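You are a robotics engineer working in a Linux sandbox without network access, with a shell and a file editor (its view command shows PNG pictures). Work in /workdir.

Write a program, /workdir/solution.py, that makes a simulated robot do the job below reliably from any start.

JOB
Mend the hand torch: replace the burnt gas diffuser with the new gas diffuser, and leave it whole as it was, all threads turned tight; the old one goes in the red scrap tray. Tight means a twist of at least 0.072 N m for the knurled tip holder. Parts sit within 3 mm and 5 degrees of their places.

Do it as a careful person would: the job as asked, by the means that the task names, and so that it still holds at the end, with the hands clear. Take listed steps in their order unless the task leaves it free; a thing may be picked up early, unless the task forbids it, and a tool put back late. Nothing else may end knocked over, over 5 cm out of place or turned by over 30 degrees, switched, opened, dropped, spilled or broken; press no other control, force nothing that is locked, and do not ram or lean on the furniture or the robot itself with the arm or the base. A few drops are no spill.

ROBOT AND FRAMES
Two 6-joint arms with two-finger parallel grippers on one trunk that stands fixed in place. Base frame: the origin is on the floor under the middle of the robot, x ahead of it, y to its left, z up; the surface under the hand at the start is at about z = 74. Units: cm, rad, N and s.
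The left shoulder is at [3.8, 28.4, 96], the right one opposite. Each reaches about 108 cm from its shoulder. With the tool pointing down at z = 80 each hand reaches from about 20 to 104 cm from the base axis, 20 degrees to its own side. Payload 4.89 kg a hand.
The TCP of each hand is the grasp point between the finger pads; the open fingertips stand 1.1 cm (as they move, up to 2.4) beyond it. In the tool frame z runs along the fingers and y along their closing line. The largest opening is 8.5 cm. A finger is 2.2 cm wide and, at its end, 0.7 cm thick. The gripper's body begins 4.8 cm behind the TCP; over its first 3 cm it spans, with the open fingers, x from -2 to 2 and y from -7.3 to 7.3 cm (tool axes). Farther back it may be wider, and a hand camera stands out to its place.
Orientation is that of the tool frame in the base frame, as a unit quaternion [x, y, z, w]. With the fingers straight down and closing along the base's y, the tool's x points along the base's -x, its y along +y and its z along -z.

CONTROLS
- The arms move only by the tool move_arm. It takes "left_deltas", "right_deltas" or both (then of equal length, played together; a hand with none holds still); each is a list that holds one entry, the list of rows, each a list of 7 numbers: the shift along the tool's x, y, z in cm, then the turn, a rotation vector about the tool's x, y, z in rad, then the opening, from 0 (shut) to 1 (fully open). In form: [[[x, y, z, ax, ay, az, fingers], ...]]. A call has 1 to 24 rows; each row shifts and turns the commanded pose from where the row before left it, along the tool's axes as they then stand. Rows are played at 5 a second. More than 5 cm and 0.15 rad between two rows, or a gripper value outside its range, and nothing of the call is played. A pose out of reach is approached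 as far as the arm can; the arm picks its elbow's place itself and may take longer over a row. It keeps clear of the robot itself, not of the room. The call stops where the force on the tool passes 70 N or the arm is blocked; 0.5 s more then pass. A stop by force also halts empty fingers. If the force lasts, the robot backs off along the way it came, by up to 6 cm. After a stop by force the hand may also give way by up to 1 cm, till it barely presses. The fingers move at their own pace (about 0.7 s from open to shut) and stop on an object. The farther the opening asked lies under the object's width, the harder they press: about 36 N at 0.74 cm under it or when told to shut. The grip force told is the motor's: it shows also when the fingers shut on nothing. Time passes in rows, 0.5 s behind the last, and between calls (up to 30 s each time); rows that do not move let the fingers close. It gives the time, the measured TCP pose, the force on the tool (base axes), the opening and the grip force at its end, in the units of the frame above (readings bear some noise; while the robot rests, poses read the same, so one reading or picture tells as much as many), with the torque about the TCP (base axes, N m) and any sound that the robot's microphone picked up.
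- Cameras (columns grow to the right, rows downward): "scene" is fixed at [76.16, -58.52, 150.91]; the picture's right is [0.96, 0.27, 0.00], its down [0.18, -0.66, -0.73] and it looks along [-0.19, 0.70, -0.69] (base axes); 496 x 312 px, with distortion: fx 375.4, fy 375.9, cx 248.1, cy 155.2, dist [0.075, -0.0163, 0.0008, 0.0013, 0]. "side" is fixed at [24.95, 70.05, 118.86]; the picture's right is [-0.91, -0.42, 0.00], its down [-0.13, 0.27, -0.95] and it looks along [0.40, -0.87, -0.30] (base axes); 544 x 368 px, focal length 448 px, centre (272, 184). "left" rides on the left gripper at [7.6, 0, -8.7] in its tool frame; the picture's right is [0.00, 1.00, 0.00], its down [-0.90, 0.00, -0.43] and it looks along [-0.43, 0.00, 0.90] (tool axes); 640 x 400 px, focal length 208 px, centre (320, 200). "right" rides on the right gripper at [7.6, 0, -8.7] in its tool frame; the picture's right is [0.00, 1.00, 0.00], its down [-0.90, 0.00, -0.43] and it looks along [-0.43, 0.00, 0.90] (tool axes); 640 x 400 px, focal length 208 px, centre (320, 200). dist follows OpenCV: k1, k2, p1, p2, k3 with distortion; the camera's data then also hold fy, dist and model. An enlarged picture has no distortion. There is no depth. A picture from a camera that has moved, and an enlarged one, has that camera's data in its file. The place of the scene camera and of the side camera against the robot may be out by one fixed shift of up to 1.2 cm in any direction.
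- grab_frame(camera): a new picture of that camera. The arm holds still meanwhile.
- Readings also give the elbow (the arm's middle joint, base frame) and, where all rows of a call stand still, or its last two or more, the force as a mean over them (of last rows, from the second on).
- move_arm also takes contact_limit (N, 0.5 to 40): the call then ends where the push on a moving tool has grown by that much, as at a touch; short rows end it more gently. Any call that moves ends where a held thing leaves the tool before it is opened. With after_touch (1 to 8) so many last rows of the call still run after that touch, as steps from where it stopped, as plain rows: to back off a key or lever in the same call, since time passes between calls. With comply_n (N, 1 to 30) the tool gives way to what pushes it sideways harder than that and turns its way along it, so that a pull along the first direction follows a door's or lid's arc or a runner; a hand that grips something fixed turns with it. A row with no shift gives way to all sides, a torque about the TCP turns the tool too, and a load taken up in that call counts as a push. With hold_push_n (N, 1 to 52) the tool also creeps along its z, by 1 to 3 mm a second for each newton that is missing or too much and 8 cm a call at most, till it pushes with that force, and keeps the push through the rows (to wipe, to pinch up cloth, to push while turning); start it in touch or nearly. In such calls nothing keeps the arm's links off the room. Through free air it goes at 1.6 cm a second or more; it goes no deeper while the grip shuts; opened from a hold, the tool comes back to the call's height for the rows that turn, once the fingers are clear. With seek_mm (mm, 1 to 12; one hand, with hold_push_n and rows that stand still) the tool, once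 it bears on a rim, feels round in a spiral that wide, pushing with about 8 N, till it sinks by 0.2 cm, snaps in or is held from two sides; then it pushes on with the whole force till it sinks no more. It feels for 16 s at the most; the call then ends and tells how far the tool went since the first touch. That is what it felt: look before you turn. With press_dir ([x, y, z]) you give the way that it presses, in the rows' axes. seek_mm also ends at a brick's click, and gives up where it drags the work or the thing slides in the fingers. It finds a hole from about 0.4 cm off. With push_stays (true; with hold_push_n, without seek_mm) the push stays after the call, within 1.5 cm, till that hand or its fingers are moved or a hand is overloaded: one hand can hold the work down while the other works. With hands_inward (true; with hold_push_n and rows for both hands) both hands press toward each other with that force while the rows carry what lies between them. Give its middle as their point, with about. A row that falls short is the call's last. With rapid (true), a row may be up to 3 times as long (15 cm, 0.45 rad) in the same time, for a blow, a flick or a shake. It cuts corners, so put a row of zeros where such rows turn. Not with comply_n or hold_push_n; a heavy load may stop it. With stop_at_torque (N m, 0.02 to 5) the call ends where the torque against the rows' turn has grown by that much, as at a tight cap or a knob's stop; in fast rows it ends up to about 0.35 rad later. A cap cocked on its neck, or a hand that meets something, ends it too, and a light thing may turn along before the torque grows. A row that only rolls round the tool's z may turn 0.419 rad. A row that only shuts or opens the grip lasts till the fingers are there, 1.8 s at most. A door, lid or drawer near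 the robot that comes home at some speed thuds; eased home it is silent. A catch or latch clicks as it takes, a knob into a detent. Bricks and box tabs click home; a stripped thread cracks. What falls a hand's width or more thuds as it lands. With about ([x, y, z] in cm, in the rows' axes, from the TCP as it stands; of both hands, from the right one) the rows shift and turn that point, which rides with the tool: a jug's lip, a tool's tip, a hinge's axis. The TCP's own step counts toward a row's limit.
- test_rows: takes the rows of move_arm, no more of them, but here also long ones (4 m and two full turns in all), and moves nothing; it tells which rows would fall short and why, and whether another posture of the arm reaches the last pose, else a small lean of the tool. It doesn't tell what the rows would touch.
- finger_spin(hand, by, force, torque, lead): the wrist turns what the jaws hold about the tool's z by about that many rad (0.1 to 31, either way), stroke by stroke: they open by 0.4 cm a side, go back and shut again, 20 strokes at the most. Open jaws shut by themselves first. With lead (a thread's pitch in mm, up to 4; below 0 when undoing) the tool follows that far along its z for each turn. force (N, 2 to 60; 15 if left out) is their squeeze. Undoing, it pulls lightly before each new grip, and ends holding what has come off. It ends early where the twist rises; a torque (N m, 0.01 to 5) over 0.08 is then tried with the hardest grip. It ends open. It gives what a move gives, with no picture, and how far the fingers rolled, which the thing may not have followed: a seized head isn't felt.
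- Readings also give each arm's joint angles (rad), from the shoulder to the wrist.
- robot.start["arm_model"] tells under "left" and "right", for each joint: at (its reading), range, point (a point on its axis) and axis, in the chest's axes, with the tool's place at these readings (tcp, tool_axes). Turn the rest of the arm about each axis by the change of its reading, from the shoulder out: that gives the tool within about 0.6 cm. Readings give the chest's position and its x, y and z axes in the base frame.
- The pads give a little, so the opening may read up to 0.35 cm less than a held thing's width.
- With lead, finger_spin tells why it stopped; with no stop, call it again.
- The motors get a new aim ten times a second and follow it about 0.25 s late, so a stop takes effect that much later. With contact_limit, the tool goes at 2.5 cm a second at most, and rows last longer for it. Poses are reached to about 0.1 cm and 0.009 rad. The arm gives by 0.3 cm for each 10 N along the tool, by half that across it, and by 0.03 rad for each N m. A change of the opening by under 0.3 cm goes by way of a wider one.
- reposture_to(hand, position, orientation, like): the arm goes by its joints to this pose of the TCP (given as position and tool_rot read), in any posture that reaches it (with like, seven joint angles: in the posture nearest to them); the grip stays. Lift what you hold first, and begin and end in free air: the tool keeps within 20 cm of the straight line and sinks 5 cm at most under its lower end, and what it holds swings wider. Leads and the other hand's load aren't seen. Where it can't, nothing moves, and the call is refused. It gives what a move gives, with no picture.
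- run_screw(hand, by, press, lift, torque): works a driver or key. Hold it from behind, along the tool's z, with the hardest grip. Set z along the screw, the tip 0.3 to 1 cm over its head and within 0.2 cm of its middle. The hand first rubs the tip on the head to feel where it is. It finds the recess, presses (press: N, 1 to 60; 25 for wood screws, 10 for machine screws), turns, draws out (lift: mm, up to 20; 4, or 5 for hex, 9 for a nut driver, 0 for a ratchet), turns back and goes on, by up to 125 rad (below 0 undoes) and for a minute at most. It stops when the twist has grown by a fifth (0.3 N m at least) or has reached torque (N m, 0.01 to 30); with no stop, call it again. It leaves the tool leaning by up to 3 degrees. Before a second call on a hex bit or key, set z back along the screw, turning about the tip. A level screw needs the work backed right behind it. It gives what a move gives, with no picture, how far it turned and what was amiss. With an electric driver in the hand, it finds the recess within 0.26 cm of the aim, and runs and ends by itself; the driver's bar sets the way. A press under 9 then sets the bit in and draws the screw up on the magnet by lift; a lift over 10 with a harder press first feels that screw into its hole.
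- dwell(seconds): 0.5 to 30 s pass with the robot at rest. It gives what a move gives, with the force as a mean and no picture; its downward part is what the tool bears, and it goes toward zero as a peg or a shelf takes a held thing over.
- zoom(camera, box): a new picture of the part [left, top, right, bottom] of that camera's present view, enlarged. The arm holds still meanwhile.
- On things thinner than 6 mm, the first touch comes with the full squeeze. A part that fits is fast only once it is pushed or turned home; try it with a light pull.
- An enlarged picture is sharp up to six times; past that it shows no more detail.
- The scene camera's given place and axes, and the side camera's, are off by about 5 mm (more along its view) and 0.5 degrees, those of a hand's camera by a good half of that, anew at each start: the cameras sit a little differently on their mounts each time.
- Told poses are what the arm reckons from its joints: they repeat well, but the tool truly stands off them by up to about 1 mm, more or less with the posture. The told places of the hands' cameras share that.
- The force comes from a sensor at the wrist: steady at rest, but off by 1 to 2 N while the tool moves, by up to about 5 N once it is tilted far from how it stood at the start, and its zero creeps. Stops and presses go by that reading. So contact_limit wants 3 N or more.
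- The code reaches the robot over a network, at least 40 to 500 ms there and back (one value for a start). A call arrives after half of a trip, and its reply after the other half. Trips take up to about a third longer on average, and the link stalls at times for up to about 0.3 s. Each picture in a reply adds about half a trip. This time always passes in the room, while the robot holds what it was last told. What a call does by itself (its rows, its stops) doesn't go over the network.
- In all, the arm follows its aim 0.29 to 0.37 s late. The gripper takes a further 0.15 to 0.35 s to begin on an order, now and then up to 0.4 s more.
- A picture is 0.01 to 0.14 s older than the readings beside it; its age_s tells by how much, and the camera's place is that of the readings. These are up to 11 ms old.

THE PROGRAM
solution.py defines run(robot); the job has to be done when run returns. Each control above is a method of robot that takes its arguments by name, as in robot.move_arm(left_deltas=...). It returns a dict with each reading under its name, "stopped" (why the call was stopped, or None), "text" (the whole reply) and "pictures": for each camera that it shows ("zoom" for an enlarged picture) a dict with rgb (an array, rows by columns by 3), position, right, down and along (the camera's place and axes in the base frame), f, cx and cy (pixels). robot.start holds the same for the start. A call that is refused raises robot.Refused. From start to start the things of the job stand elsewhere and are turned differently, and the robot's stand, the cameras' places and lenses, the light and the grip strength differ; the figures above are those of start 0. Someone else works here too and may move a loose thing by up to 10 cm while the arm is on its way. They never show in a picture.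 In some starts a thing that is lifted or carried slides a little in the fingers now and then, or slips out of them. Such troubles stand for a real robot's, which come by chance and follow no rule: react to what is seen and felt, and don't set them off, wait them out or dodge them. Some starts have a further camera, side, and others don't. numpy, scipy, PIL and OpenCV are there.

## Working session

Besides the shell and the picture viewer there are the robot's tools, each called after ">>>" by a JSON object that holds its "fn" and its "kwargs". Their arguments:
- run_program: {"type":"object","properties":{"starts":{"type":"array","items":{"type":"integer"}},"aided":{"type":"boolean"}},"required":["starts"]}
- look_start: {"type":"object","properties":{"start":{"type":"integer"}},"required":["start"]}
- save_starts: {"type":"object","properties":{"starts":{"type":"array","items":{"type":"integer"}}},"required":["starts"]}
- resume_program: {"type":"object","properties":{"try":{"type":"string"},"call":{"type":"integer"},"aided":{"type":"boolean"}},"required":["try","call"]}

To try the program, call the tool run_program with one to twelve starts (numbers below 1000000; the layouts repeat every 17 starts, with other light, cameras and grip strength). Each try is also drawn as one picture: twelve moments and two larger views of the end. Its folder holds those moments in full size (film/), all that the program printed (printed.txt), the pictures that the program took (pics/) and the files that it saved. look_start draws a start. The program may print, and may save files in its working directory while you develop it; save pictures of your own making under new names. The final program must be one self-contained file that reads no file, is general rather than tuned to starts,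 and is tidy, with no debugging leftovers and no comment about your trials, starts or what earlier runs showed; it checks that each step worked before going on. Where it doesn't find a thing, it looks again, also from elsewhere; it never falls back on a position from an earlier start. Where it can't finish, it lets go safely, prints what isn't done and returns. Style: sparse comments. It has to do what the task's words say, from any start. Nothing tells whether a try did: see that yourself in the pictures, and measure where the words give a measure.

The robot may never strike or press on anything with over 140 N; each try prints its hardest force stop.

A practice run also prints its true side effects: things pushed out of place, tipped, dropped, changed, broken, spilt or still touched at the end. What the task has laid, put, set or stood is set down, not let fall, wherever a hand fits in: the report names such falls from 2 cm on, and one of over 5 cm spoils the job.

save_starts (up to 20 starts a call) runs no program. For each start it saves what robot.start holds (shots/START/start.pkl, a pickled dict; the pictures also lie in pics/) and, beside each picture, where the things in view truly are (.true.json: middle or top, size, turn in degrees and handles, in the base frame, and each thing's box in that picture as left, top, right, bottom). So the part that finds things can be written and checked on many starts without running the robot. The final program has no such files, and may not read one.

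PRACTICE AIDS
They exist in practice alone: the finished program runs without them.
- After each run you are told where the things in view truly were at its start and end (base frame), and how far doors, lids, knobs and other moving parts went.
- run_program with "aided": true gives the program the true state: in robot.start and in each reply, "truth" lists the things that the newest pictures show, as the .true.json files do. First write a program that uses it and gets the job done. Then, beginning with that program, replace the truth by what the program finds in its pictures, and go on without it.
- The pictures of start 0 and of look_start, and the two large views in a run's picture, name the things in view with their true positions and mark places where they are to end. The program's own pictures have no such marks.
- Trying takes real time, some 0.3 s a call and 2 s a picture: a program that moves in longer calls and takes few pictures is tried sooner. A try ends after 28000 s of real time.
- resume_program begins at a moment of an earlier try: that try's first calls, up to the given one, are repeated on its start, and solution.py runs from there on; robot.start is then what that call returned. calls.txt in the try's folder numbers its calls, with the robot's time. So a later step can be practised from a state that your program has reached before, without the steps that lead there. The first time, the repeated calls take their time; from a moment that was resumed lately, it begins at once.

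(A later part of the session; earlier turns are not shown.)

```bash
cd /workdir/dev; cat src/e_world.py src/f_plan.py src/g_hand.py
```

```text
# ---------------------------------------------------------------- what is in the way

@dataclass
class Solid:
    """A box, grown by a radius."""
    centre: np.ndarray
    axes: np.ndarray
    half: np.ndarray
    radius: float = 0.0


def block(place, u0, u1, w0, w1, h0, h1):
    low, high = np.array([[u0, w0, h0], [u1, w1, h1]], float)
    return Solid(place.to_base((low + high) / 2), turn(place.yaw * UP), (high - low) / 2)


def rod(a, b, radius):
    return Solid((a + b) / 2, frame_along(unit(b - a)), distance(a, b) / 2 * UP, radius)


def stud(place, u, w, top, radius):
    return rod(place.to_base([u, w, 0]), place.to_base([u, w, top - 0.6 * radius]), radius)


def cradle_solids(place):
    torch = [((0, 0, 11.5), (0, 0, 18.5), 1.4), ((0, 0, 10.6), (0, 0, 11), 1.45), ((0, 0, 9), (2, 0, 8), 0.85),
             ((2, 0, 8), (7, 0, 7.7), 0.85), ((9.5, 0, 6.8), (19, 0, 3.5), 1.9)]
    hose = [(19, 0, 3.5), (22, -1, 3), (28, -6, 1.5), (34, -12, 1.2), (43, -17, 1.2), (52, -32, 1.2)]
    rods = torch + [(a, b, 1.8) for a, b in zip(hose, hose[1:])]
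    return ([block(place, -4, 19, -4, 4, 0, 0.6), block(place, 4, 6, -1.9, 1.9, 0, 9.9),
             block(place, 14, 16, -2.9, 2.9, 0, 7.8)]
            + [stud(place, u, w, 1.2, 0.55) for u, w in product((-2.8, 17.8), (-2.8, 2.8))]
            + [rod(place.to_base(a), place.to_base(b), radius) for a, b, radius in rods])


def tray_solids(place):
    return ([block(place, -6, 6, -4.5, 4.5, 0, 0.4)]
            + [block(place, u - 0.15, u + 0.15, -4.5, 4.5, 0, 2.5) for u in (-5.85, 5.85)]
            + [block(place, -6, 6, w - 0.15, w + 0.15, 0, 2.5) for w in (-4.35, 4.35)])


def peg_plate_solids(place):
    return [block(place, -9, 9, -2.5, 2.5, 0, 0.8), stud(place, 6, 0, 2.8, 1.0),
            stud(place, 0, 0, 1.8, 0.3), stud(place, -6, 0, 1.8, 0.3)]


def leaflet_solids(place):
    back = np.cross([0, 1, 0], LEAFLET_FACE)
    axes = turn(place.yaw * UP) @ np.column_stack([back, [0, 1, 0], LEAFLET_FACE])
    return [Solid(place.to_base(14.85 * LEAFLET_FACE + 6 * back), axes, np.array([6, 21, 14.85]), 0.2)]


def part_solids(part, pose):
    if part is HOLDER:
        return [rod(pose.at(0.5), pose.at(1.2), part.radius), rod(pose.at(1.5), pose.at(3.9), 0.4)]
    return [rod(pose.at(0.6 * part.radius), pose.at(part.length - 0.6 * part.radius), part.radius)]


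def gaps(solids, points):
    """The distance from each point to the nearest solid, negative inside one."""
    least = np.full(np.shape(points)[:-1], np.inf)
    for solid in solids:
        over = np.abs((points - solid.centre) @ solid.axes) - solid.half
        gap = np.linalg.norm(np.maximum(over, 0), axis=-1) + np.minimum(over.max(axis=-1), 0)
        least = np.minimum(least, gap - solid.radius)
    return least


def in_sight(solids, eye, points, margin=0.0):
    """Whether the lines from eye to the points are free, leaving out their last 1.5 cm."""
    steps = np.geomspace(1.5, 30, 24).reshape(-1, *[1] * np.ndim(points))
    return (gaps(solids, points + steps * unit(eye - points)) > margin * np.minimum(steps[..., 0] / 6, 1)).all(axis=0)


# ---------------------------------------------------------------- the shape of the hand

CAMERA = np.array([7.65, 0, -8.68])
CAMERA_AXES = np.column_stack([[0, 1, 0], [-0.9025, 0, -0.4307], [-0.4307, 0, 0.9025]])
FULL_OPENING = 8.5


@dataclass
class Stance:
    """A pose of the tool: fingers down, turned by yaw, then tipped round the closing line by pitch."""
    position: np.ndarray
    yaw: float = 0.0
    pitch: float = 0.0

    @property
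    def axes(self):
        cy, sy, cp, sp = np.cos(self.yaw), np.sin(self.yaw), np.cos(self.pitch), np.sin(self.pitch)
        return np.array([[-cy * cp, -sy, -cy * sp], [-sy * cp, cy, -sy * sp], [sp, 0, -cp]])

    def moved(self, shift):
        return Stance(self.position + shift, self.yaw, self.pitch)

    def at_height(self, z):
        return self.moved((z - self.position[2]) * UP)

    def to_base(self, pose):
        return Pose(self.position + self.axes @ pose.foot, self.axes @ pose.axis)

    def to_tool(self, pose):
        return Pose((pose.foot - self.position) @ self.axes, pose.axis @ self.axes)

    def toward(self, goal, step):
        """Even steps from here to the goal, none longer than step."""
        a, b = (np.array([*s.position, s.yaw, s.pitch]) for s in (self, goal))
        count = int(max(distance(a[:3], b[:3]) / step, distance(a[3:], b[3:]) / 0.135)) + 1
        return [Stance(x[:3], *x[3:]) for x in np.linspace(a, b, count + 1)[1:]]


def fingertip(opening):
    """How far the fingertips stand beyond the TCP."""
    return float(np.interp(opening, [0, 2, 4, 6, 8.5], [2.4, 2.38, 2.2, 1.85, 1.1]))


def hand_balls(opening):
    """The gripper and its camera as balls (x, y, z, radius) in the tool frame, with some room to spare."""
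    half, tip = opening / 2, fingertip(opening)
    balls = [(x, half + 0.38, tip - back, 0.38) for x in (-0.72, 0, 0.72) for back in (0.38, 1.1, 1.8, 2.5, 3.2)]
    balls += [(x, half + 0.9, tip - back, 0.55) for x in (-0.35, 0.35) for back in (1.1, 1.9, 2.7, 3.4)]
    for y, z in np.linspace((half + 2.4, tip - 4.2), (5.6 + 0.1 * opening, -6.6 - 0.17 * opening), 6):
        balls += [(x, y, z, 1.25) for x in (-0.5, 0.5)]
    for y, z in np.linspace((half + 0.7, tip - 4.6), (1.3, -7.5), 5):
        balls += [(x, y, z, 0.9) for x in (-1.3, 0, 1.3)]
    balls += [(0, 1, -6.5, 2.0), (0, 3, -8, 2.3)]
    balls += [(x, -y, z, r) for x, y, z, r in balls]
    balls += [(*point, 1.7) for point in circle(2.7, -10.5, 8)] + [(0, 0, z, 4.7) for z in (-12.5, -15, -17.5, -20)]
    return np.array(balls + [(-4.3, 0, -9.3, 2.3), (-4.3, 0, -11, 2.3), (8.5, 0, -10, 2.8), (5.5, 0, -11.3, 1.8)])


def part_balls(part, pose):
    heights = np.linspace(0.6 * part.radius, part.length - 0.6 * part.radius, int(part.length) + 1)
    return np.column_stack([pose.at(heights), part.radius_at(heights)])


@dataclass
class Space:
    """The solids round an arm whose first joint stands at the point shoulder."""
    solids: list
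    shoulder: np.ndarray

    def wrist(self, stance):
        """The wrist as balls, or None if the arm cannot take the stance with room in its joints."""
        along = stance.axes[:, 2]
        centre = stance.position - 24.2 * along
        dx, dy, _ = centre - self.shoulder
        bearing = np.arctan2(dy, dx) - np.arcsin(13.4 / max(np.hypot(dx, dy), 14))
        side = heading(bearing + np.pi / 2)
        knuckle = centre + 10 * unit(np.cross(side, along))
        forearm = knuckle - 12.7 * side
        if abs(stance.yaw - bearing) > 2.6 or abs(side @ along) > 0.85 or not 25 < distance(forearm, self.shoulder) < 78:
            return None
        points = np.vstack([np.linspace(centre, knuckle, 3), np.linspace(knuckle + 2 * side, forearm - 2 * side, 4)])
        return np.column_stack([points, np.full(len(points), 6.0)])

    def clearance(self, stances, balls):
        """The least gap between the solids and the balls that ride on the tool."""
        placed = []
        for stance in stances:
            wrist = self.wrist(stance)
            if wrist is None:
                return -np.inf
            placed += [wrist, np.column_stack([stance.position + balls[:, :3] @ stance.axes.T, balls[:, 3]])]
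        placed = np.vstack(placed)
        return float(np.min(gaps(self.solids, placed[:, :3]) - placed[:, 3]))

    def route(self, start, goal, balls):
        """Corners from start to goal: straight if that is free, or else over the top."""
        def room(a, b):
            return self.clearance([a] + a.toward(b, 1.5), balls)

        if room(start, goal) > 1.5:
            return [goal]
        ends = [min(self.clearance([end], balls) - 0.3, 0.5) for end in (start, goal)]
        routes = []
        for z in max(start.position[2], goal.position[2]) + np.array([0, 3, 6, 10, 15, 21, 28]):
            a, b = start.at_height(z), goal.at_height(z)
            spare = min(room(a, b) - 1.5, room(start, a) - ends[0], room(b, goal) - ends[1])
            if spare >= 0:
                return [a, b, goal]
            routes.append((spare, [a, b, goal]))
        spare, corners = max(routes, key=lambda item: item[0])
        if spare < -1.2:
            raise Mishap("there is no free way for the hand")
        return corners


# ---------------------------------------------------------------- choosing grasps

PITCH_RANGE = (-0.8, 0.97)  # for setting down; below 0 the camera hangs under the hand
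APPROACH = 6.0


@dataclass
class Grasp:
    """How to take a part, and which way up it can be set down afterwards."""
    stance: Stance
    width: float
    opening: float
    retreat: np.ndarray
    up: np.ndarray
    stands: bool
    score: float

    @property
    def from_top(self):
        return self.stands and abs(self.up[0]) < 0.1


def pitch_for(up):
    """The pitch at which a direction of the tool frame points upward."""
    return float(np.arctan2(up[0], -up[2]))


def depth_below_middle(part, axis, up):
    rise = min(abs(axis @ up), 1.0)
    return rise * part.length / 2 + np.sqrt(1 - rise ** 2) * part.radius


def place_pads(solids, part, pose, axes, up, width, opening, endwise):
    """The TCP at which the pads cover most of the grip and reach below nothing, with that cover."""
    if endwise:
        zone = part.middle(pose) + np.outer(np.linspace(-0.4, 0.4, 9), axes[:, 2])
    else:
        zone = pose.at(np.linspace(*part.grip, 15))
    centre, tip = zone.mean(axis=0), fingertip(width)
    offsets = np.array(list(product(np.arange(-10, 11) * 0.1, [0], tip - np.arange(-6, 40) * 0.05)))
    local = (zone - centre) @ axes + offsets[:, None]
    covered = (np.abs(local[..., 0]) < 0.95) & (local[..., 2] < tip - 0.1) & (local[..., 2] > tip - 3.5)
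    cover = covered.mean(axis=1) * distance(zone[0], zone[-1])
    corners = np.array(list(product((-1.1, 0, 1.1), np.outer((-1, 1), (width / 2, opening / 2 + 0.75)).flat, [tip])))
    corners = centre + (corners - offsets[:, None]) @ axes.T
    over_next_floor = (corners - part.middle(pose)) @ (axes @ up) + depth_below_middle(part, pose.axis @ axes, up)
    free = (gaps(solids, corners).min(axis=1) > 0.15) & (over_next_floor.min(axis=1) > 0.05 + 0.2 * (abs(up[0]) < 0.1))
    best = np.argmax(free * (1 + cover - 0.1 * distance(offsets, [0, 0, tip - 1.6])))
    return centre - axes @ offsets[best], cover[best] * free[best]


def grasp_directions(part, pose):
    """(yaw, pitch, endwise) for the ways in which the fingers can close on a part."""
    pitches = (0, 0.2, -0.2, 0.4, -0.4, 0.62, -0.62, 0.79, -0.79, 0.95, -0.95)
    if abs(pose.axis[2]) > 0.97:
        return product(np.radians(range(-165, 196, 15)), pitches, [False])
    along = np.arctan2(pose.axis[1], pose.axis[0])
    return [(along + k * np.pi / 2, pitch, k % 2 == 1) for k in range(-4, 5) for pitch in pitches]


def attitudes(part, held_axis, tool_up):
    """(merit, up in the tool frame, whether it then stands) for the ways to set a held part down."""
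    across = unit(np.cross(held_axis, [0, 1, 0])) if abs(held_axis[1]) < 0.5 else tool_up
    ways = [(2, across, False), (2, -across, False), (0, -held_axis, False), (5, held_axis, True)]
    ways = [way for way in ways if abs(way[1][1]) < 0.5 and PITCH_RANGE[0] < pitch_for(way[1]) < PITCH_RANGE[1]]
    return [(0, up, stands) for _, up, stands in ways] if part is BURNT else ways


def plan_grasp(space, part, pose, yaw_now):
    """The best free grasp, or None. From the top is best, then one that lets the part be stood up."""
    near = [solid for solid in space.solids if gaps([solid], part.middle(pose)) < 7]
    options = []
    for yaw, pitch, endwise in grasp_directions(part, pose):
        stance = Stance(part.middle(pose), yaw, pitch)
        if space.wrist(stance) is not None:
            for merit, up, stands in attitudes(part, pose.axis @ stance.axes, stance.axes[2]):
                merit += 2 * (stands and abs(up[0]) < 0.1) - 1.5 * endwise
                merit -= 0.5 * abs(pitch) + 0.5 * abs(pitch_for(up)) + 0.1 * abs(yaw - yaw_now)
                options.append((merit, stance, endwise, up, stands))
    best = None
    for merit, stance, endwise, up, stands in sorted(options, key=lambda option: -option[0]):
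        if best and merit + 1.7 < best.score:
            break
        width = part.length if endwise else part.width
        for spare in (1.6, 0.7):
            opening = min(width + spare, FULL_OPENING)
            position, cover = place_pads(near, part, pose, stance.axes, up, width, opening, endwise)
            stance = Stance(position, stance.yaw, stance.pitch)
            balls = np.vstack([hand_balls(opening), hand_balls(width)])
            if cover < 0.4 or space.clearance([stance], balls) < 0.1:
                continue
            room, retreat = max(((space.clearance([stance.moved(way * d) for d in (0, 1, 2, 3, 4.5, APPROACH)], balls), way)
                                 for way in (UP, -stance.axes[:, 2])), key=lambda item: item[0])
            aside = Space(space.solids[1:], space.shoulder).clearance([stance], balls)
            score = merit + 0.6 * min(aside, 1.5) + 0.5 * min(cover, 1.2) + 0.2 * (spare > 1)
            if room >= 0.1 and (best is None or score > best.score):
                best = Grasp(stance, width, opening, retreat, up, stands, score)
    return best


# ---------------------------------------------------------------- moving an arm

class Hand:
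    """One arm with its gripper and camera. It knows which part it holds, and how."""

    def __init__(self, robot, side):
        self.robot, self.side, self.reply = robot, side, robot.start
        self.opening = FULL_OPENING
        self.part = self.held = self.width = None
        self.mount, self.gain = np.zeros(6), None

    def read(self, name):
        return np.array(self.reply[f"{self.side}_{name}"])

    @property
    def axes(self):
        return Rotation.from_quat(self.read("tool_rot")).as_matrix()

    @property
    def stance(self):
        axes, joints = self.axes, self.read("joint angles")
        yaw = np.arctan2(-axes[0, 1], axes[1, 1])
        wound = (joints[0] - joints[6]) * (1 if self.side == "right" else -1)
        yaw += 2 * np.pi * np.round((wound - yaw) / (2 * np.pi))
        return Stance(self.read("position"), yaw, np.arctan2(axes[2, 0], -axes[2, 2]))

    @property
    def load(self):
        """The held part's pose in the base frame."""
        return Pose(self.read("position") + self.axes @ self.held.foot, self.axes @ self.held.axis)

    def balls(self):
        if self.part:
            return np.vstack([hand_balls(self.width), part_balls(self.part, self.held)])
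        return hand_balls(self.opening)

    def row(self, shift=(0, 0, 0), spin=(0, 0, 0)):
        return [float(value) for value in (*shift, *spin, self.opening / FULL_OPENING)]

    def play(self, rows, **options):
        """Play rows; False if something stopped them."""
        for first in range(0, len(rows), 24):
            self.reply = self.robot.move_arm(**{f"{self.side}_deltas": [rows[first:first + 24]]}, **options)
            stopped = self.reply["stopped"]
            if self.part and ("left the tool" in (stopped or "") or self.read("opening") < self.width - 0.5):
                name, self.part = self.part.name, None
                raise Mishap(f"the {name} slipped out of the fingers")
            if stopped:
                return False
        return True

    def follow(self, corners, step=3.5, **options):
        rows, last, axes = [], self.stance, self.axes
        for corner in corners:
            for stance in last.toward(corner, step):
                rows.append(self.row((stance.position - last.position) @ axes,
                                     Rotation.from_matrix(axes.T @ stance.axes).as_rotvec()))
                last, axes = stance, stance.axes
            rows.append(self.row())
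        return self.play(rows, **options)

    def go(self, corners, tolerance=0.3):
        """Move through free air and come to rest at the last corner."""
        goal = corners[-1]
        for _ in range(4):
            if not self.follow(corners):
                raise Mishap("the hand met something")
            tip_error = distance(self.read("position") + 3 * self.axes[:, 2], goal.position + 3 * goal.axes[:, 2])
            error = max(tip_error, 2 * Rotation.from_matrix(self.axes.T @ goal.axes).magnitude())
            if error < tolerance:
                return
            corners = [goal]
        if error > 0.5:
            raise Mishap("the hand did not reach its aim")

    def feel(self, shift, step=0.4, force=5.0):
        """Move slowly by a shift in the base frame; True if the hand touched something on the way."""
        count = int(np.linalg.norm(shift) / step) + 1
        return not self.play([self.row(shift @ self.axes / count)] * count, contact_limit=force)

    def set_opening(self, opening):
        if abs(opening - self.opening) > 0.01 or abs(opening - self.read("opening")) > 0.3:
            self.opening = opening
            self.play([self.row()])

    def grip(self, part, pose, width):
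        """Close on a part; False if what the fingers meet is not as wide as it should be."""
        self.opening = width - 0.85
        self.play([self.row()])
        if abs(self.read("opening") - width) > 0.17 + 0.03 * width or self.read("grasp_force") < 5:
            return False
        self.part, self.width = part, width
        self.held = Pose((pose.foot - self.read("position")) @ self.axes * [1, 0, 1], pose.axis @ self.axes)
        if width == part.length:
            self.held = Pose(self.held.foot - part.length / 2 * self.held.axis, self.held.axis)
        return True

    def release(self, opening):
        self.part = None
        self.set_opening(min(opening, FULL_OPENING))

    def spin(self, **options):
        """Turn what is between the jaws; how far the fingers rolled, and why they stopped."""
        self.part = None
        self.reply = self.robot.finger_spin(hand=self.side, force=20, **options)
        self.opening = min(float(self.read("opening")), FULL_OPENING)
        return self.reply["stopped"] or ""

    def picture(self):
        return View(self.robot.grab_frame(camera=self.side)["pictures"][self.side], self.mount, self.gain)

    def close_up(self, point, span):
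        """An enlarged picture of span cm round a point."""
        x, y, z = ((point - self.read("position")) @ self.axes - CAMERA) @ CAMERA_AXES
        height = int(np.clip(208 * span / z, 70, 400)) // 5 * 5
        width = height * 8 // 5
        left = int(np.clip(320 + 208 * x / z - width / 2, 0, 640 - width))
        top = int(np.clip(200 + 208 * y / z - height / 2, 0, 400 - height))
        reply = self.robot.zoom(camera=self.side, box=[left, top, left + width, top + height])
        return View(reply["pictures"]["zoom"], self.mount, self.gain)
```

```bash
cd /workdir/dev; cat src/h_bench.py
```

```text
# ---------------------------------------------------------------- looking over the bench

class Bench:
    """What is known of the things on the bench, and the ways to look for them."""

    FURNITURE = {"cradle": (CRADLE, cradle_solids), "tray": (TRAY, tray_solids),
                 "peg plate": (PEG_PLATE, peg_plate_solids), "leaflet": (LEAFLET, leaflet_solids)}

    def __init__(self, robot, hand):
        self.hand = hand
        self.shoulder = np.add(robot.start["chest position"], robot.start["arm_model"][hand.side]["point"][0])
        self.level = BENCH_Z
        self.places = {}
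        self.poses = {}
        self.views = []

    def solids(self, but=()):
        solids = [block(Place(self.level * UP, 0), 0, 200, -200, 200, -10, 0)]
        for name, place in self.places.items():
            solids += self.FURNITURE[name][1](place) if name not in but else []
        for part, pose in self.poses.items():
            solids += part_solids(part, pose) if part not in but else []
        return solids

    def space(self, but=()):
        return Space(self.solids(but), self.shoulder)

    def torch(self, height):
        """The point of the torch head's axis at a height over the bench."""
        return self.places["cradle"].to_base(height * UP)

    def local(self, name, point):
        place = self.places[name]
        return (point - place.origin) @ turn(place.yaw * UP)

    def covers(self, name, point, u0, u1, w):
        if name not in self.places:
            return False
        u, across, _ = self.local(name, point)
        return u0 < u < u1 and abs(across) < w

    def floor_under(self, point):
        tops = [0.6 * self.covers("cradle", point, -4, 19, 4), 0.8 * self.covers("peg plate", point, -9, 9, 2.5),
                0.4 * self.covers("tray", point, -6, 6, 4.5)]
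        return np.array([point[0], point[1], self.level + max(tops)])

    def travel(self, goal, tolerance=0.3):
        self.hand.go(self.space().route(self.hand.stance, goal, self.hand.balls()), tolerance)

    def place_furniture(self, views, names):
        """Update the places of those things that the views show well; their names."""
        found = []
        for name in names:
            place, score = find_place(views, self.FURNITURE[name][0], self.level)
            if score > 0.5:
                self.places[name] = place
                found.append(name)
        return found

    def lookouts(self, near):
        """Stances high over the bench, beginning with the one that best sees a point."""
        points = [self.torch(32) + [x, y, 0] for x, y in product((-16, 3), (-20, -2, 16))]
        stances = [Stance(point) for point in sorted(points, key=lambda point: distance(point, near + [3, -4, 0]))]
        return [stance for stance in stances if self.space().wrist(stance) is not None]

    def survey(self, start_views):
        """Find the furniture, and the torch head precisely."""
        views = list(start_views)
        for spot in ([55, -20, 112], [70, 0, 112], [50, 15, 112], None):
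            if "cradle" in self.place_furniture(views, self.FURNITURE):
                break
            if spot is None:
                raise GiveUp("the torch was not found")
            self.travel(Stance(np.array(spot, float)))
            views = [self.hand.picture()]
        self.hand.gain = views[-1].gain
        self.views = []
        for offset in ([-12, -16, 0], [0, -6, 0], [-6, 12, 0]):
            self.travel(Stance(self.torch(32) + offset))
            self.views.append(self.hand.picture())
        mouth = self.calibrate()
        self.level = mouth[2] - MOUTH_HEIGHT
        for view in self.views:
            view.set_mount(self.hand.mount)
        self.place_furniture(self.views, self.FURNITURE)
        self.places["cradle"].origin = mouth - MOUTH_HEIGHT * UP

    def calibrate(self):
        """Look at the shroud's mouth from all round, to fix both its place and the camera's mount."""
        guess, sights = self.torch(MOUTH_HEIGHT), []
        for yaw, pitch, offset in ((0, 0, (0, 0, 12)), (0, 0, (-4, 6, 6)), (0, 0, (-4, -6, 6)), (0, 0.45, (0, 0, 6)),
                                   (0, -0.45, (0, 0, 6)), (-1.57, 0, (0, 0, 6)), (1.57, 0, (0, 0, 6)), (0, 0, (0, 0, 6))):
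            stance = Stance(guess, yaw, pitch)
            stance = stance.moved(-stance.axes @ offset)
            if self.space().clearance([stance], self.hand.balls()) > 1:
                self.travel(stance)
                view = self.hand.close_up(guess, 6)
                rim = mouth_rim(view, guess)
                if rim is not None:
                    sights.append((view, rim))
                    guess = view.on_level(rim, guess[2]).mean(axis=0)
        if len(sights) < 5:
            raise Mishap("the shroud's mouth was not seen well")
        mouth, mount, misfit = solve_mount(sights, guess)
        if misfit > 0.05:
            raise Mishap("the views of the shroud's mouth disagree")
        self.hand.mount = mount
        return mouth

    def viewpoint(self, part, point, unlike=None):
        """The nearest free stance with a clear view of a point, from another side than the eye unlike."""
        now, space, options = self.hand.stance, self.space(but=[part]), []
        for yaw, x, y, height in product(np.arange(-3, 4) * 0.8, (1.5, 8), (-7, 0, 7), (11, 17, 25, 33)):
            stance = Stance(point, yaw)
            stance = stance.moved(-stance.axes @ [x, y, height + part.length / 2])
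            eye = stance.position + stance.axes @ CAMERA
            if unlike is None or distance(unit(eye - point), unit(unlike - point)) > 0.38:
                options.append((height + x / 2 + 0.25 * distance(stance.position, now.position) + 3 * abs(yaw - now.yaw)
                                + 2 * abs(yaw), stance, eye))
        options.sort(key=lambda option: option[0])
        for margin, (_, stance, eye) in product((1.5, 0.5, -0.3), options):
            if in_sight(space.solids, eye, point, margin) and self.space().clearance([stance], self.hand.balls()) > 1.6:
                return stance
        return None

    def measure(self, part, spot):
        """The pose of a part that rests near a spot, from two close looks; None if it is not there."""
        point, views = spot + 1.2 * UP, []
        for _ in range(2):
            stance = self.viewpoint(part, point, views[0].eye if views else None)
            if stance is None:
                return None
            self.travel(stance)
            views.append(self.hand.close_up(point, 5 + 1.3 * part.length))
            if len(views) == 1:
                matches = identify(views[0], part, spot, 1.5 + 0.2 * part.length)
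                if matches[0][0] < 0.35:
                    return None
                point = part.middle(matches[0][1])
        score, pose = triangulate(views, part, [pose for _, pose in matches[:3]])
        if score < 0.5 or gaps(self.solids(but=[part, "peg plate"]), part.middle(pose)) < 0.2:
            return None
        if abs(pose.axis[2]) > 0.995:
            pose = Pose(part.middle(pose) - part.length / 2 * np.sign(pose.axis[2]) * UP, np.sign(pose.axis[2]) * UP)
        return right_way_up(views, part, pose) if part is NEW else pose

    def spots(self, view, part):
        """The places where a full picture may show a part, likeliest first."""
        points, scores = colour_spots(view, part, self.level + 1.2)
        seen = in_sight(self.solids(but=[part, "peg plate", "tray"]), view.eye, points, 0.2)
        pale = part in (NEW, SHROUD)
        return [self.floor_under(points[k]) for k in np.argsort(-scores)
                if seen[k] and not (pale and self.covers("cradle", points[k], -4.2, 19.2, 4.2))][:6]

    def search(self, part, near):
        """Look for a part from one lookout after another, and last on the cradle's pale plate."""
        tried = []
        for stance in self.lookouts(near):
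            self.travel(stance)
            view = self.hand.picture()
            self.views = self.views[-3:] + [view]
            likely = []
            for spot in self.spots(view, part):
                if all(distance(spot, other) > 1.5 for other in tried):
                    close = self.hand.close_up(spot + UP, 5 + 1.3 * part.length)
                    likely.append(identify(close, part, spot, 1.5 + 0.3 * part.length)[0])
                    if likely[-1][0] > 0.7:
                        break
            for score, pose in sorted(likely, key=lambda item: -item[0]):
                if score > 0.4:
                    tried.append(self.floor_under(part.middle(pose)))
                    pose = self.measure(part, tried[-1])
                    if pose:
                        return pose
        for u, w in product((-2, 1.5, 5, 8.5, 12), (-2, 2)):
            pose = self.measure(part, self.places["cradle"].to_base([u, w, 0.6]))
            if pose:
                return pose
        return None

    def locate(self, part, near):
        """The present pose of a loose part; where it was last seen comes first."""
        pose = None
        if part in self.poses:
            near = part.middle(self.poses[part])
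            pose = self.measure(part, self.floor_under(near))
        if pose is None:
            self.poses.pop(part, None)
            pose = self.search(part, near)
        if pose is None:
            raise Mishap(f"the {part.name} was not found")
        self.poses[part] = pose
        return pose

    def free_spots(self, near):
        """Bare places on the bench with room round them, nearest first."""
        points = np.array(list(product(np.arange(36, 86, 2.0), np.arange(-36, 22, 2.0), [self.level])))
        patch = points[:, None] + np.vstack([circle(radius, count=12) for radius in (1, 3, 5)])
        bare = np.max([view.sample(view.mask("bench"), patch) for view in self.views], axis=0).min(axis=1) > 0.5
        room = gaps(self.solids()[1:], points + 2 * UP)
        cost = distance(points, near * [1, 1, 0] + self.level * UP) + 3 * np.maximum(9 - room, 0)
        return [points[k] for k in np.argsort(cost) if bare[k] and room[k] > 5]
```

```bash
cd /workdir/dev; cat src/i_job.py; cat debug.py; cat lib.py
```

```text
# ---------------------------------------------------------------- the job

class Job:
    def __init__(self, robot):
        self.robot = robot
        self.hand = Hand(robot, "right")
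        self.bench = Bench(robot, self.hand)
        self.near_torch = {SHROUD, HOLDER, BURNT}  # the parts that are on the torch or may have fallen back on it

    def steps(self):
        return [("find the torch and the new gas diffuser", self.prepare),
                ("take off the gas shroud", lambda: self.remove(SHROUD)),
                ("unscrew the tip holder", lambda: self.remove(HOLDER)),
                ("put the burnt gas diffuser in the scrap tray", self.scrap),
                ("fit the new gas diffuser", self.fit_diffuser),
                ("screw the tip holder on tight", self.fit_holder),
                ("press the gas shroud on", self.fit_shroud),
                ("check the scrap tray", self.scrap)]

    def attempt(self, step):
        for _ in range(7):
            try:
                return step()
            except (Mishap, self.robot.Refused) as trouble:
                print(f"Trouble: {trouble}.")
                self.back_off()
        raise GiveUp("a step failed too often")

    def back_off(self):
        hand = self.hand
        try:
            if not hand.part:
                hand.set_opening(min(max(hand.opening, hand.read("opening")) + 1.5, FULL_OPENING))
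            hand.feel(-APPROACH * hand.axes[:, 2], 0.5, 15)
        except Mishap as trouble:
            print(f"Trouble: {trouble}.")

    def prepare(self):
        left = Hand(self.robot, "left")
        left.go([Stance(np.array([48.0, 45.0, 118.0]))], 1.0)
        self.bench.survey(View(self.robot.start["pictures"][side]) for side in ("left", "right"))
        self.bench.locate(NEW, self.bench.torch(0) - [0, 10, 0])

    # ------------------------------------------------------------ loose parts

    def pick_up(self, part):
        """Take a loose part; how it was grasped."""
        hand, bench = self.hand, self.bench
        pose = bench.locate(part, hand.stance.position)
        space = bench.space(but=[part])
        space.solids = [s for s in space.solids if distance(s.centre[:2], part.middle(pose)[:2]) > 0.5 or s.radius == 0]
        grasp = plan_grasp(space, part, pose, hand.stance.yaw)
        if grasp is None:
            raise Mishap(f"the fingers find no room round the {part.name}")
        hand.set_opening(grasp.opening)
        bench.travel(grasp.stance.moved(APPROACH * grasp.retreat), 0.05)
        view = hand.close_up(part.middle(pose), 3 + part.length)
        if in_sight(space.solids, view.eye, part.middle(pose), 1.0):
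            if likeness(view, part, refine([view], part, pose)) < 0.25:
                raise Mishap(f"the {part.name} is no longer where it was")
        hand.feel(grasp.stance.position - hand.stance.position, 0.5)
        if distance(hand.stance.position, grasp.stance.position) > 0.3:
            raise Mishap(f"the fingers touched something by the {part.name}")
        if not hand.grip(part, pose, grasp.width):
            raise Mishap(f"the fingers missed the {part.name}")
        del bench.poses[part]
        self.up = grasp.up
        hand.follow([hand.stance.moved(APPROACH * grasp.retreat)], 1.5)
        return grasp

    def check_grip(self):
        """See how the held part sits in the fingers now."""
        hand = self.hand
        view = hand.close_up(hand.part.middle(hand.load), 2.5 + 0.8 * hand.part.length)
        seen = fit_held(view, hand.part, hand.load, hand.axes)
        sunk = (hand.part.middle(seen) - hand.part.middle(hand.load)) @ hand.axes[:, 2]
        if abs(sunk) < 0.35:
            ray = hand.part.middle(seen) - view.eye
            seen = Pose(seen.foot - ray * sunk / (ray @ hand.axes[:, 2]), seen.axis)
        if edge_support(view, hand.part, seen) > 0.4:
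            before = hand.held.axis
            hand.held = Pose((seen.foot - hand.read("position")) @ hand.axes, seen.axis @ hand.axes)
            self.up = turn(np.cross(before, hand.held.axis)) @ self.up

    def stance_over(self, point, yaw):
        """The stance in which the held part rests on a point, the right way up."""
        part, held = self.hand.part, self.hand.held
        stance = Stance(np.zeros(3), yaw, pitch_for(self.up))
        middle = point + depth_below_middle(part, held.axis, self.up) * UP
        return stance.moved(middle - stance.axes @ part.middle(held))

    def lower(self, point, yaw):
        """Set the held part down on a point and draw back."""
        hand, bench, part = self.hand, self.bench, self.hand.part
        bench.travel(self.stance_over(point, yaw).moved(3 * UP))
        self.check_grip()
        goal = self.stance_over(point, yaw)
        hand.go([goal.moved(1.2 * UP)], 0.1)
        touched = hand.feel(-1.5 * UP, 0.25) or hand.feel(-0.6 * UP, 0.2)
        if not touched or hand.stance.position[2] > goal.position[2] + 0.6:
            raise Mishap(f"the {part.name} did not come to rest where it should")
        bench.poses[part] = hand.load
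        hand.release(hand.width + 1.4)
        hand.go([hand.stance.moved(APPROACH * unit(UP - hand.axes[:, 2]))])

    def set_aside(self):
        """Set the held part down on a bare place from which it can be taken up well."""
        hand, bench = self.hand, self.bench
        space, balls = bench.space(), hand_balls(hand.width + 1.4)
        yaws = sorted(np.arange(-6, 8) * 0.4, key=lambda yaw: abs(yaw) + 0.3 * abs(yaw - hand.stance.yaw))
        for point, yaw in product(bench.free_spots(hand.stance.position)[:150], yaws):
            stance = self.stance_over(point, yaw)
            stances = [stance, stance.moved(APPROACH * unit(UP - stance.axes[:, 2]))]
            if (Space(space.solids[1:], space.shoulder).clearance(stances, balls) > 2.5
                    and space.clearance([stance.moved(0.4 * UP)], balls) > 0):
                pose = stance.to_base(hand.held)
                again = plan_grasp(space, hand.part, pose, yaw)
                if again and (again.stands or pose.axis[2] < -0.9):
                    return self.lower(point, yaw)
        raise Mishap(f"there is no bare place for the {hand.part.name}")

    def fetch(self, part):
        """End with the part held from its top, standing it up first if need be."""
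        for _ in range(4):
            if not self.hand.part:
                self.pick_up(part)
            if self.hand.held.axis[2] < -0.95:
                return
            self.set_aside()
        raise Mishap(f"the {part.name} could not be taken from its top")

    # ------------------------------------------------------------ at the torch

    def grip_on_torch(self, part, lifted=0.0):
        """Close the fingers where the part belongs; whether it is there."""
        hand, bench = self.hand, self.bench
        pose = Pose(bench.torch(part.seat + lifted), UP)
        goal = Stance(pose.at(part.grip[0] + fingertip(part.width)))
        hand.set_opening(part.width + 1.6)
        if distance(hand.stance.position[:2], goal.position[:2]) > 0.5:
            bench.travel(Stance(bench.torch(MOUTH_HEIGHT + 4)))
        hand.go([goal.at_height(hand.stance.position[2])], 0.04)
        hand.feel(goal.position - hand.stance.position, 0.5)
        if distance(hand.stance.position, goal.position) > 0.4:
            raise Mishap("the fingers touched something on the torch")
        hand.go([goal], 0.04)
        self.up = -UP
        if hand.grip(part, pose, part.width):
            return True
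        hand.set_opening(part.width + 1.6)
        self.rise()
        return False

    def rise(self):
        """Go straight up till the fingers and what they hold are clear of the torch."""
        hand = self.hand
        below = max(2.4, hand.held.foot[2] if hand.part else 0)
        hand.follow([hand.stance.at_height(self.bench.torch(MOUTH_HEIGHT + 2 + below)[2])], 2.0)

    def unscrew(self):
        hand = self.hand
        held = hand.held
        for _ in range(4):
            if "come off" in hand.spin(by=-31, lead=-1.25):
                break
        if not hand.grip(HOLDER, hand.stance.to_base(held), HOLDER.width):
            raise Mishap("the tip holder is not in the fingers")
        if hand.feel(1.2 * UP, 0.15, 8):
            hand.release(HOLDER.width + 1.6)
            raise Mishap("the tip holder is still on its thread")

    def take_off(self, part):
        """End with the part in the hand, from the torch or from where it has fallen."""
        if self.hand.part:
            return
        if part in self.near_torch and self.grip_on_torch(part):
            if part is HOLDER:
                self.unscrew()
            elif self.hand.feel(1.2 * UP, 0.2, 30 if part is SHROUD else 10) and part is BURNT:
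                self.hand.release(part.width + 1.6)
                raise Mishap(f"the {part.name} is stuck")
            self.rise()
            self.near_torch.discard(part) if False else None
        else:
            self.near_torch.discard(part)
            self.pick_up(part)

    def remove(self, part):
        if part not in self.bench.poses:
            self.take_off(part)
            self.set_aside()
        self.near_torch.discard(part)

    def find_tray(self):
        """Look at the tray from over it, till it is seen where it was thought to be."""
        bench = self.bench
        lookouts = bench.lookouts(bench.places.get("tray", bench.places["cradle"]).origin)
        for _ in range(4):
            before = bench.places.get("tray")
            if before:
                bench.travel(Stance(before.to_base([0, 0, 20]) - [4, 0, 0]))
            if before and bench.place_furniture([self.hand.picture()], ["tray"]):
                if distance(before.origin, bench.places["tray"].origin) < 1.5:
                    return
            else:
                bench.travel(lookouts.pop(0))
                bench.place_furniture([self.hand.picture()], ["tray"])
        raise Mishap("the scrap tray was not found")

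    def scrap(self):
        hand, bench = self.hand, self.bench
        if BURNT not in bench.poses or not self.in_tray():
            self.take_off(BURNT)
            self.find_tray()
            space, balls = bench.space(), hand_balls(hand.width + 1.4)
            point = bench.places["tray"].to_base([0, 0, 0.4])
            yaw = max(np.arange(-6, 8) * 0.4, key=lambda yaw: -0.1 * abs(yaw) + min(
                space.clearance([self.stance_over(point + 1.0 * UP, yaw)], balls), 1.0))
            self.lower(point, yaw)
            self.near_torch.discard(BURNT)
            if not self.in_tray():
                raise Mishap("the burnt gas diffuser is not in the tray")

    def in_tray(self):
        self.find_tray()
        pose = self.bench.locate(BURNT, self.bench.places["tray"].origin)
        return self.bench.covers("tray", BURNT.middle(pose), -5.2, 5.2, 3.7)

    def slide_on(self, part, entry, depth):
        """Bring a part over the torch and lower it till its foot is near the height depth."""
        hand, bench = self.hand, self.bench
        self.fetch(part)
        self.up = hand.held.axis
        self.near_torch.add(part)
        bench.travel(self.stance_over(bench.torch(MOUTH_HEIGHT + 2), 0))
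        hand.go([self.stance_over(bench.torch(entry + 1.5), 0)])
        self.check_grip()
        hand.go([self.stance_over(bench.torch(entry + 0.6), 0)], 0.03)

        def left_to_go():
            return hand.load.foot[2] - bench.torch(depth)[2]

        hand.feel(-(left_to_go() + 0.2) * UP, 0.25)
        for _ in range(3):
            if left_to_go() < 0.25:
                return
            hand.play([hand.row()] * 2, hold_push_n=10, seek_mm=4, press_dir=list(-UP @ hand.axes))
        if left_to_go() > 0.25:
            hand.follow([self.stance_over(bench.torch(entry + 1.5), 0)], 1.0)
            raise Mishap(f"the {part.name} did not go on")

    def is_on_torch(self, part, lifted=0.0):
        return not self.hand.part and part in self.near_torch and self.grip_on_torch(part, lifted)

    def fit_diffuser(self):
        if not self.is_on_torch(NEW):
            self.slide_on(NEW, STUD_TOP, NEW.seat)
        self.hand.release(NEW.width + 1.6)
        self.rise()
        self.confirm(NEW)

    def fit_holder(self):
        hand = self.hand
        if not self.is_on_torch(HOLDER, 0.4):
            self.slide_on(HOLDER, STUD_TOP, HOLDER.seat + 0.5)
            hand.release(HOLDER.width + 1.6)
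            if not self.grip_on_torch(HOLDER, 0.5):
                raise Mishap("the tip holder fell off the stud")
        for _ in range(4):
            if "torque" in hand.spin(by=31, lead=1.25, torque=0.11):
                break
        else:
            raise Mishap("the tip holder does not come tight")
        hand.release(HOLDER.width + 1.6)
        self.rise()
        self.confirm(HOLDER)

    def fit_shroud(self):
        hand = self.hand
        if not self.is_on_torch(SHROUD):
            self.slide_on(SHROUD, HOLDER.seat + HOLDER.length, SHROUD.seat + 0.4)
        hand.play([hand.row()] * 5, hold_push_n=20)
        hand.release(SHROUD.width + 1.6)
        self.rise()
        self.confirm(SHROUD)

    def confirm(self, part):
        """See from two sides that a part sits in its place on the torch."""
        bench, views = self.bench, []
        seated = Pose(bench.torch(part.seat), UP)
        self.hand.set_opening(FULL_OPENING)
        for side in (-5, 5):
            bench.travel(Stance(bench.torch(MOUTH_HEIGHT + 4.5) + [-3, side, 0]))
            views.append(self.hand.close_up(part.middle(seated), 2.5 + 0.8 * part.length))
        fits = [fit_edges(views, part, Pose(seated.at(rise), UP), np.diag([0.03, 0.03, 0.3]), [], (0.15, 0.08, 0.06))
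                for rise in (0, 0.3, 0.6)]
        support, pose = max(((np.mean([edge_support(view, part, fit) for view in views]), fit) for fit in fits),
                            key=lambda item: item[0])
        if support < 0.45 or abs(pose.foot[2] - seated.foot[2]) > 0.2:
            raise Mishap(f"the {part.name} does not sit in its place")

    def leave(self):
        hand = self.hand
        try:
            if hand.part:
                self.attempt(lambda: hand.part and self.set_aside())
            self.bench.travel(Stance(np.array([48.0, -22.0, 112.0])))
        except (Mishap, GiveUp, self.robot.Refused) as trouble:
            print(f"The hand could not be drawn clear: {trouble}.")


def run(robot):
    job = Job(robot)
    steps = job.steps()
    try:
        while steps:
            job.attempt(steps[0][1])
            steps.pop(0)
        print("The torch is mended.")
    except GiveUp as reason:
        print(f"Stopped, as {reason}. Not done: {'; '.join(name for name, _ in steps)}.")
    job.leave()


# ======== development instrumentation ========
import time as _time, pickle as _pickle
np.set_printoptions(precision=2, suppress=True, linewidth=220)
_S = dict(t=0., n=0, truth={}, pics=0)
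_NAMES = {SHROUD: 'gas shroud', HOLDER: 'knurled tip holder', BURNT: 'burnt gas diffuser', NEW: 'new gas diffuser'}
def _log(*a): print(f"[{_S['t']:.0f} #{_S['n']}]", *a)
class _Spy:
    def __init__(s, r): s._r = r; s.start = r.start; s.Refused = r.Refused
    def __getattr__(s, k):
        f = getattr(s._r, k)
        def g(**kw):
            r = f(**kw); _S['n'] += 1; _S['t'] = r.get('time_s', _S['t'])
            for t in r.get('truth', []) or []: _S['truth'][t['name']] = t
            heard = [l for l in r['text'].split('\n') if l.startswith('heard')]
            opts = {a: b for a, b in kw.items() if 'deltas' not in a and a != 'press_dir'}
            if k not in ('zoom', 'grab_frame') and (r['stopped'] or heard or k != 'move_arm' or 'hold_push_n' in kw or _S.get('verbose')):
                extra = {a: r[a] for a in r if not a.startswith(('left', 'right', 'chest')) and a not in ('text', 'stopped', 'pictures', 'truth', 'time_s', 'heard')}
                _log('    ', k, opts, 'p', np.array(r['right_position']), 'F', np.array(r['right_ft_force']), 'M', np.array(r['right_moment']), 'o', r['right_opening'], (r['stopped'] or '')[-60:], heard, extra)
            return r
        return g
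def _save(name, view, part=None, pose=None):
    im = np.ascontiguousarray(np.clip(view.rgb, 0, 255).astype(np.uint8)[:, :, ::-1])
    if pose is not None:
        for p in view.outline(part, pose)[1]:
            if abs(p).max() < 5000: cv2.circle(im, tuple(np.round(p * 16).astype(int)), 18, (255, 0, 255), -1, cv2.LINE_AA, 4)
    cv2.imwrite(f"d{_S['n']:03d}_{name}.jpg", im, [1, 85])
def _wrap(owner, name, after=None, before=None):
    f = owner[name] if isinstance(owner, dict) else getattr(owner, name)
    def g(*a, **k):
        if before: before(*a, **k)
        r = f(*a, **k)
        if after: after(r, *a, **k)
        return r
    if isinstance(owner, dict): owner[name] = g
    else: setattr(owner, name, g)
_G = globals()
def _tr(part):
    t = _S['truth'].get(_NAMES[part]); return (np.array(t['centre']), t['tilt']) if t else ''
_wrap(_G, 'solve_mount', lambda r, s, g: _log('mount', len(s), r[0], r[1][:3], r[1][3:] * 1000, round(r[2], 3)))
_wrap(_G, 'identify', lambda r, v, part, spot, *a: (_log('  identify', part.name, spot, round(r[0][0], 2), part.middle(r[0][1]), r[0][1].axis), _save('id', v, part, r[0][1])))
_wrap(_G, 'triangulate', lambda r, v, part, *a: (_log(' triangulate', part.name, round(r[0], 2), part.middle(r[1]), r[1].axis, 'truth', _tr(part)), _save('tri', v[1], part, r[1])))
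_wrap(_G, 'fit_held', lambda r, v, part, pose, ax: (_log(' held', part.name, round(edge_support(v, part, r), 2), 'shift', (part.middle(r) - part.middle(pose)) @ ax, 'axis', r.axis @ ax, 'was', pose.axis @ ax), _save('held', v, part, r)))
_wrap(_G, 'find_place', lambda r, v, pat, l: _log('  place', [n for n, f in Bench.FURNITURE.items() if f[0] is pat][0], r[0].origin, round(np.degrees(r[0].yaw)), round(r[1], 2)))
_wrap(Hand, 'grip', lambda r, h, part, pose, w: _log(' grip', part.name, r, h.read('opening'), h.read('grasp_force'), 'at', h.stance.position, round(h.stance.yaw, 2), round(h.stance.pitch, 2), 'held', h.held.foot if r else ''))
_wrap(Hand, 'release', before=lambda h, o: _log(' release', h.part and (h.part.name, h.load.foot, h.load.axis), 'F', h.read('ft_force')))
_wrap(Bench, 'locate', lambda r, b, part, near: _log('located', part.name, part.middle(r), r.axis))
def _conf(r, views, part, start, shifts, swings, *a):
    if len(swings) == 0: _log('  confirm', part.name, r.foot, [round(edge_support(v, part, r), 2) for v in views]); _save('conf', views[0], part, r)
_wrap(_G, 'fit_edges', _conf)
_wrap(Job, 'attempt', before=lambda j, s: _log('STEP', s.__name__))
_run = run
def run(robot):
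    t0 = _time.process_time()
    for t in robot.start.get('truth', []) or []: _S['truth'][t['name']] = t
    _run(_Spy(robot))
    _log('cpu', round(_time.process_time() - t0))
import glob, os
for _f in sorted(glob.glob(os.path.join(os.path.dirname(os.path.abspath(__file__)),'src','*.py'))):
    exec(compile(open(_f).read(), _f, 'exec'), globals())
def draw(v,part,pose,im=None,col=(255,0,255)):
    im=np.ascontiguousarray(np.clip(v.rgb,0,255).astype(np.uint8)[:,:,::-1]) if im is None else im
    for p in v.outline(part,pose)[1]:
        if abs(p).max()<5000: cv2.circle(im,tuple(np.round(p*16).astype(int)),20,col,-1,cv2.LINE_AA,4)
    return im
PARTS={'gas shroud':SHROUD,'knurled tip holder':HOLDER,'burnt gas diffuser':BURNT,'new gas diffuser':NEW}
```

```bash
cd /workdir; cat dev/ds.py dev/mont.py dev/t_id.py dev/t_truth.py; ls runs; ls runs/013_start8 | head -80
```

```text
import pickle, cv2, numpy as np, glob
np.set_printoptions(precision=3, suppress=True, linewidth=200)
from mont import mont
def load(run):
    D=pickle.load(open(f'/workdir/runs/{run}/data.pkl','rb'))
    for d in D:
        d['pic']['rgb']=cv2.imdecode(d.pop('jpg'),1)
    return D
def bgr(d): return np.ascontiguousarray(d['pic']['rgb'][:,:,::-1])
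def lab(im,t):
    im=im.copy(); cv2.putText(im,t,(3,24),0,0.9,(0,255,255),2); return im
import sys, cv2, numpy as np, os
def mont(files, out='/tmp/m.png', cols=3, w=640):
    h=w*400//640; ims=[]
    for f in files:
        im=cv2.imread(f) if isinstance(f,str) else f
        s=min(w/im.shape[1],h/im.shape[0]); im=cv2.resize(im,None,fx=s,fy=s,interpolation=cv2.INTER_AREA if s<1 else cv2.INTER_CUBIC)
        t=np.zeros((h,w,3),np.uint8); t[:im.shape[0],:im.shape[1]]=im[:h,:w]
        if isinstance(f,str): cv2.putText(t,os.path.basename(f)[:-4],(3,16),0,0.55,(0,255,255),1)
        ims.append(t)
    while len(ims)%cols: ims.append(np.zeros_like(ims[0]))
    cv2.imwrite(out,np.vstack([np.hstack(ims[i:i+cols]) for i in range(0,len(ims),cols)]))
if __name__=='__main__':
    mont(sys.argv[3:],cols=int(sys.argv[1]),w=int(sys.argv[2]))
from ds import *
from lib import *
import time
def cal(D):
    C=[d for d in D if d['tag']=='cal']; g=View(D[0]['pic']).gain
    S=np.array(C[0]['truth']['gas shroud']['centre'])+[0,0,4]
    s=[(v,mouth_rim(v,S)) for v in [View(d['pic'],gain=g) for d in C]]; s=[q for q in s if q[1] is not None]
    c,m,e=solve_mount(s,S); return c,m,g
if __name__=='__main__':
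  ims=[]; rng=np.random.default_rng(0)
  for run in ('010_start3','010_start1'):
    D=load(run); c,m,g=cal(D)
    for n,part in PARTS.items():
        T=[d for d in D if d['tag']=='rest' and d['part']==n]; t=T[-1]['truth'][n]; C=np.array(t['centre'])
        for d in T:
            v=View(d['pic'],m,g)
            if not v.shows(v.project(C),20): continue
            t0=time.time(); spot=np.array([*(C[:2]+rng.uniform(-1,1,2)),74.])
            p,s=identify(v,part,spot); dt=time.time()-t0
            if part in(NEW,BURNT): p=right_way_up([v],part,p)
            body = np.vstack([ring_on(v, p, h, 0.7 * part.radius_at(h))[0] for h in np.linspace(0.2, part.length, 8)])
            print(run[-1],n[:8],round(s,2),'col',v.sample(v.mask(part.colour), body[None]).mean().round(2),part.middle(p)-C,p.axis,t['tilt'],round(dt,1),'others',[round(identify(v,q,spot)[1],2) for q in PARTS.values() if q is not part])
            ims.append(draw(v,part,p))
    for d in D:
        if d['tag']=='hand':
            part=PARTS[d['part']]; v=View(d['pic'],m,g); R=d['R']; z0={SHROUD:5.3,HOLDER:2.6,BURNT:2.7}[part]
            t0=time.time(); p=fit_held(v,part,Pose(d['p']+R[:,2]*z0,-R[:,2]),R)
            print('   hand',d['part'],(p.foot-d['p'])@R-[0,0,z0],p.axis@R,round(edge_support(v,part,p),2),round(time.time()-t0,1))
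            ims.append(draw(v,part,p))
  mont(ims,cols=6,w=330)
import glob,json
def truth_of(i):
    T={}
    for f in glob.glob(f'/workdir/shots/{i}/pics/*.true.json'):
        for t in json.load(open(f))['things']: T[t['name']]=t
    return T
002_start0
003_start0
004_start0
005_start0
006_start0
007_start0
008_start0
009_start0
010_start1
010_start3
011_start0
012_start0
013_start8
calls.txt
d025_id.jpg
d026_id.jpg
d027_id.jpg
d028_id.jpg
d030_id.jpg
d032_tri.jpg
d045_held.jpg
d066_held.jpg
d086_held.jpg
d095_id.jpg
d097_tri.jpg
d099_id.jpg
d101_tri.jpg
d109_id.jpg
d112_id.jpg
d113_id.jpg
d114_id.jpg
d116_id.jpg
d118_tri.jpg
d128_held.jpg
d141_conf.jpg
d143_id.jpg
d145_tri.jpg
d154_held.jpg
d177_conf.jpg
d179_id.jpg
d182_id.jpg
d183_id.jpg
d184_id.jpg
d185_id.jpg
d186_id.jpg
d187_id.jpg
d190_id.jpg
d191_id.jpg
d192_id.jpg
d193_id.jpg
d194_id.jpg
d195_id.jpg
d198_id.jpg
d199_id.jpg
d200_id.jpg
d201_id.jpg
d202_id.jpg
d203_id.jpg
d208_id.jpg
d209_id.jpg
d210_id.jpg
d211_id.jpg
d212_id.jpg
d213_id.jpg
d218_id.jpg
d219_id.jpg
d220_id.jpg
d221_id.jpg
d222_id.jpg
d223_id.jpg
d228_id.jpg
d229_id.jpg
d230_id.jpg
d231_id.jpg
d232_id.jpg
d233_id.jpg
d238_id.jpg
d239_id.jpg
d240_id.jpg
d241_id.jpg
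d242_id.jpg
d243_id.jpg
d248_id.jpg
d249_id.jpg
d250_id.jpg
d251_id.jpg
d252_id.jpg
d253_id.jpg
d258_id.jpg
d259_id.jpg
d260_id.jpg
d261_id.jpg
d262_id.jpg
```

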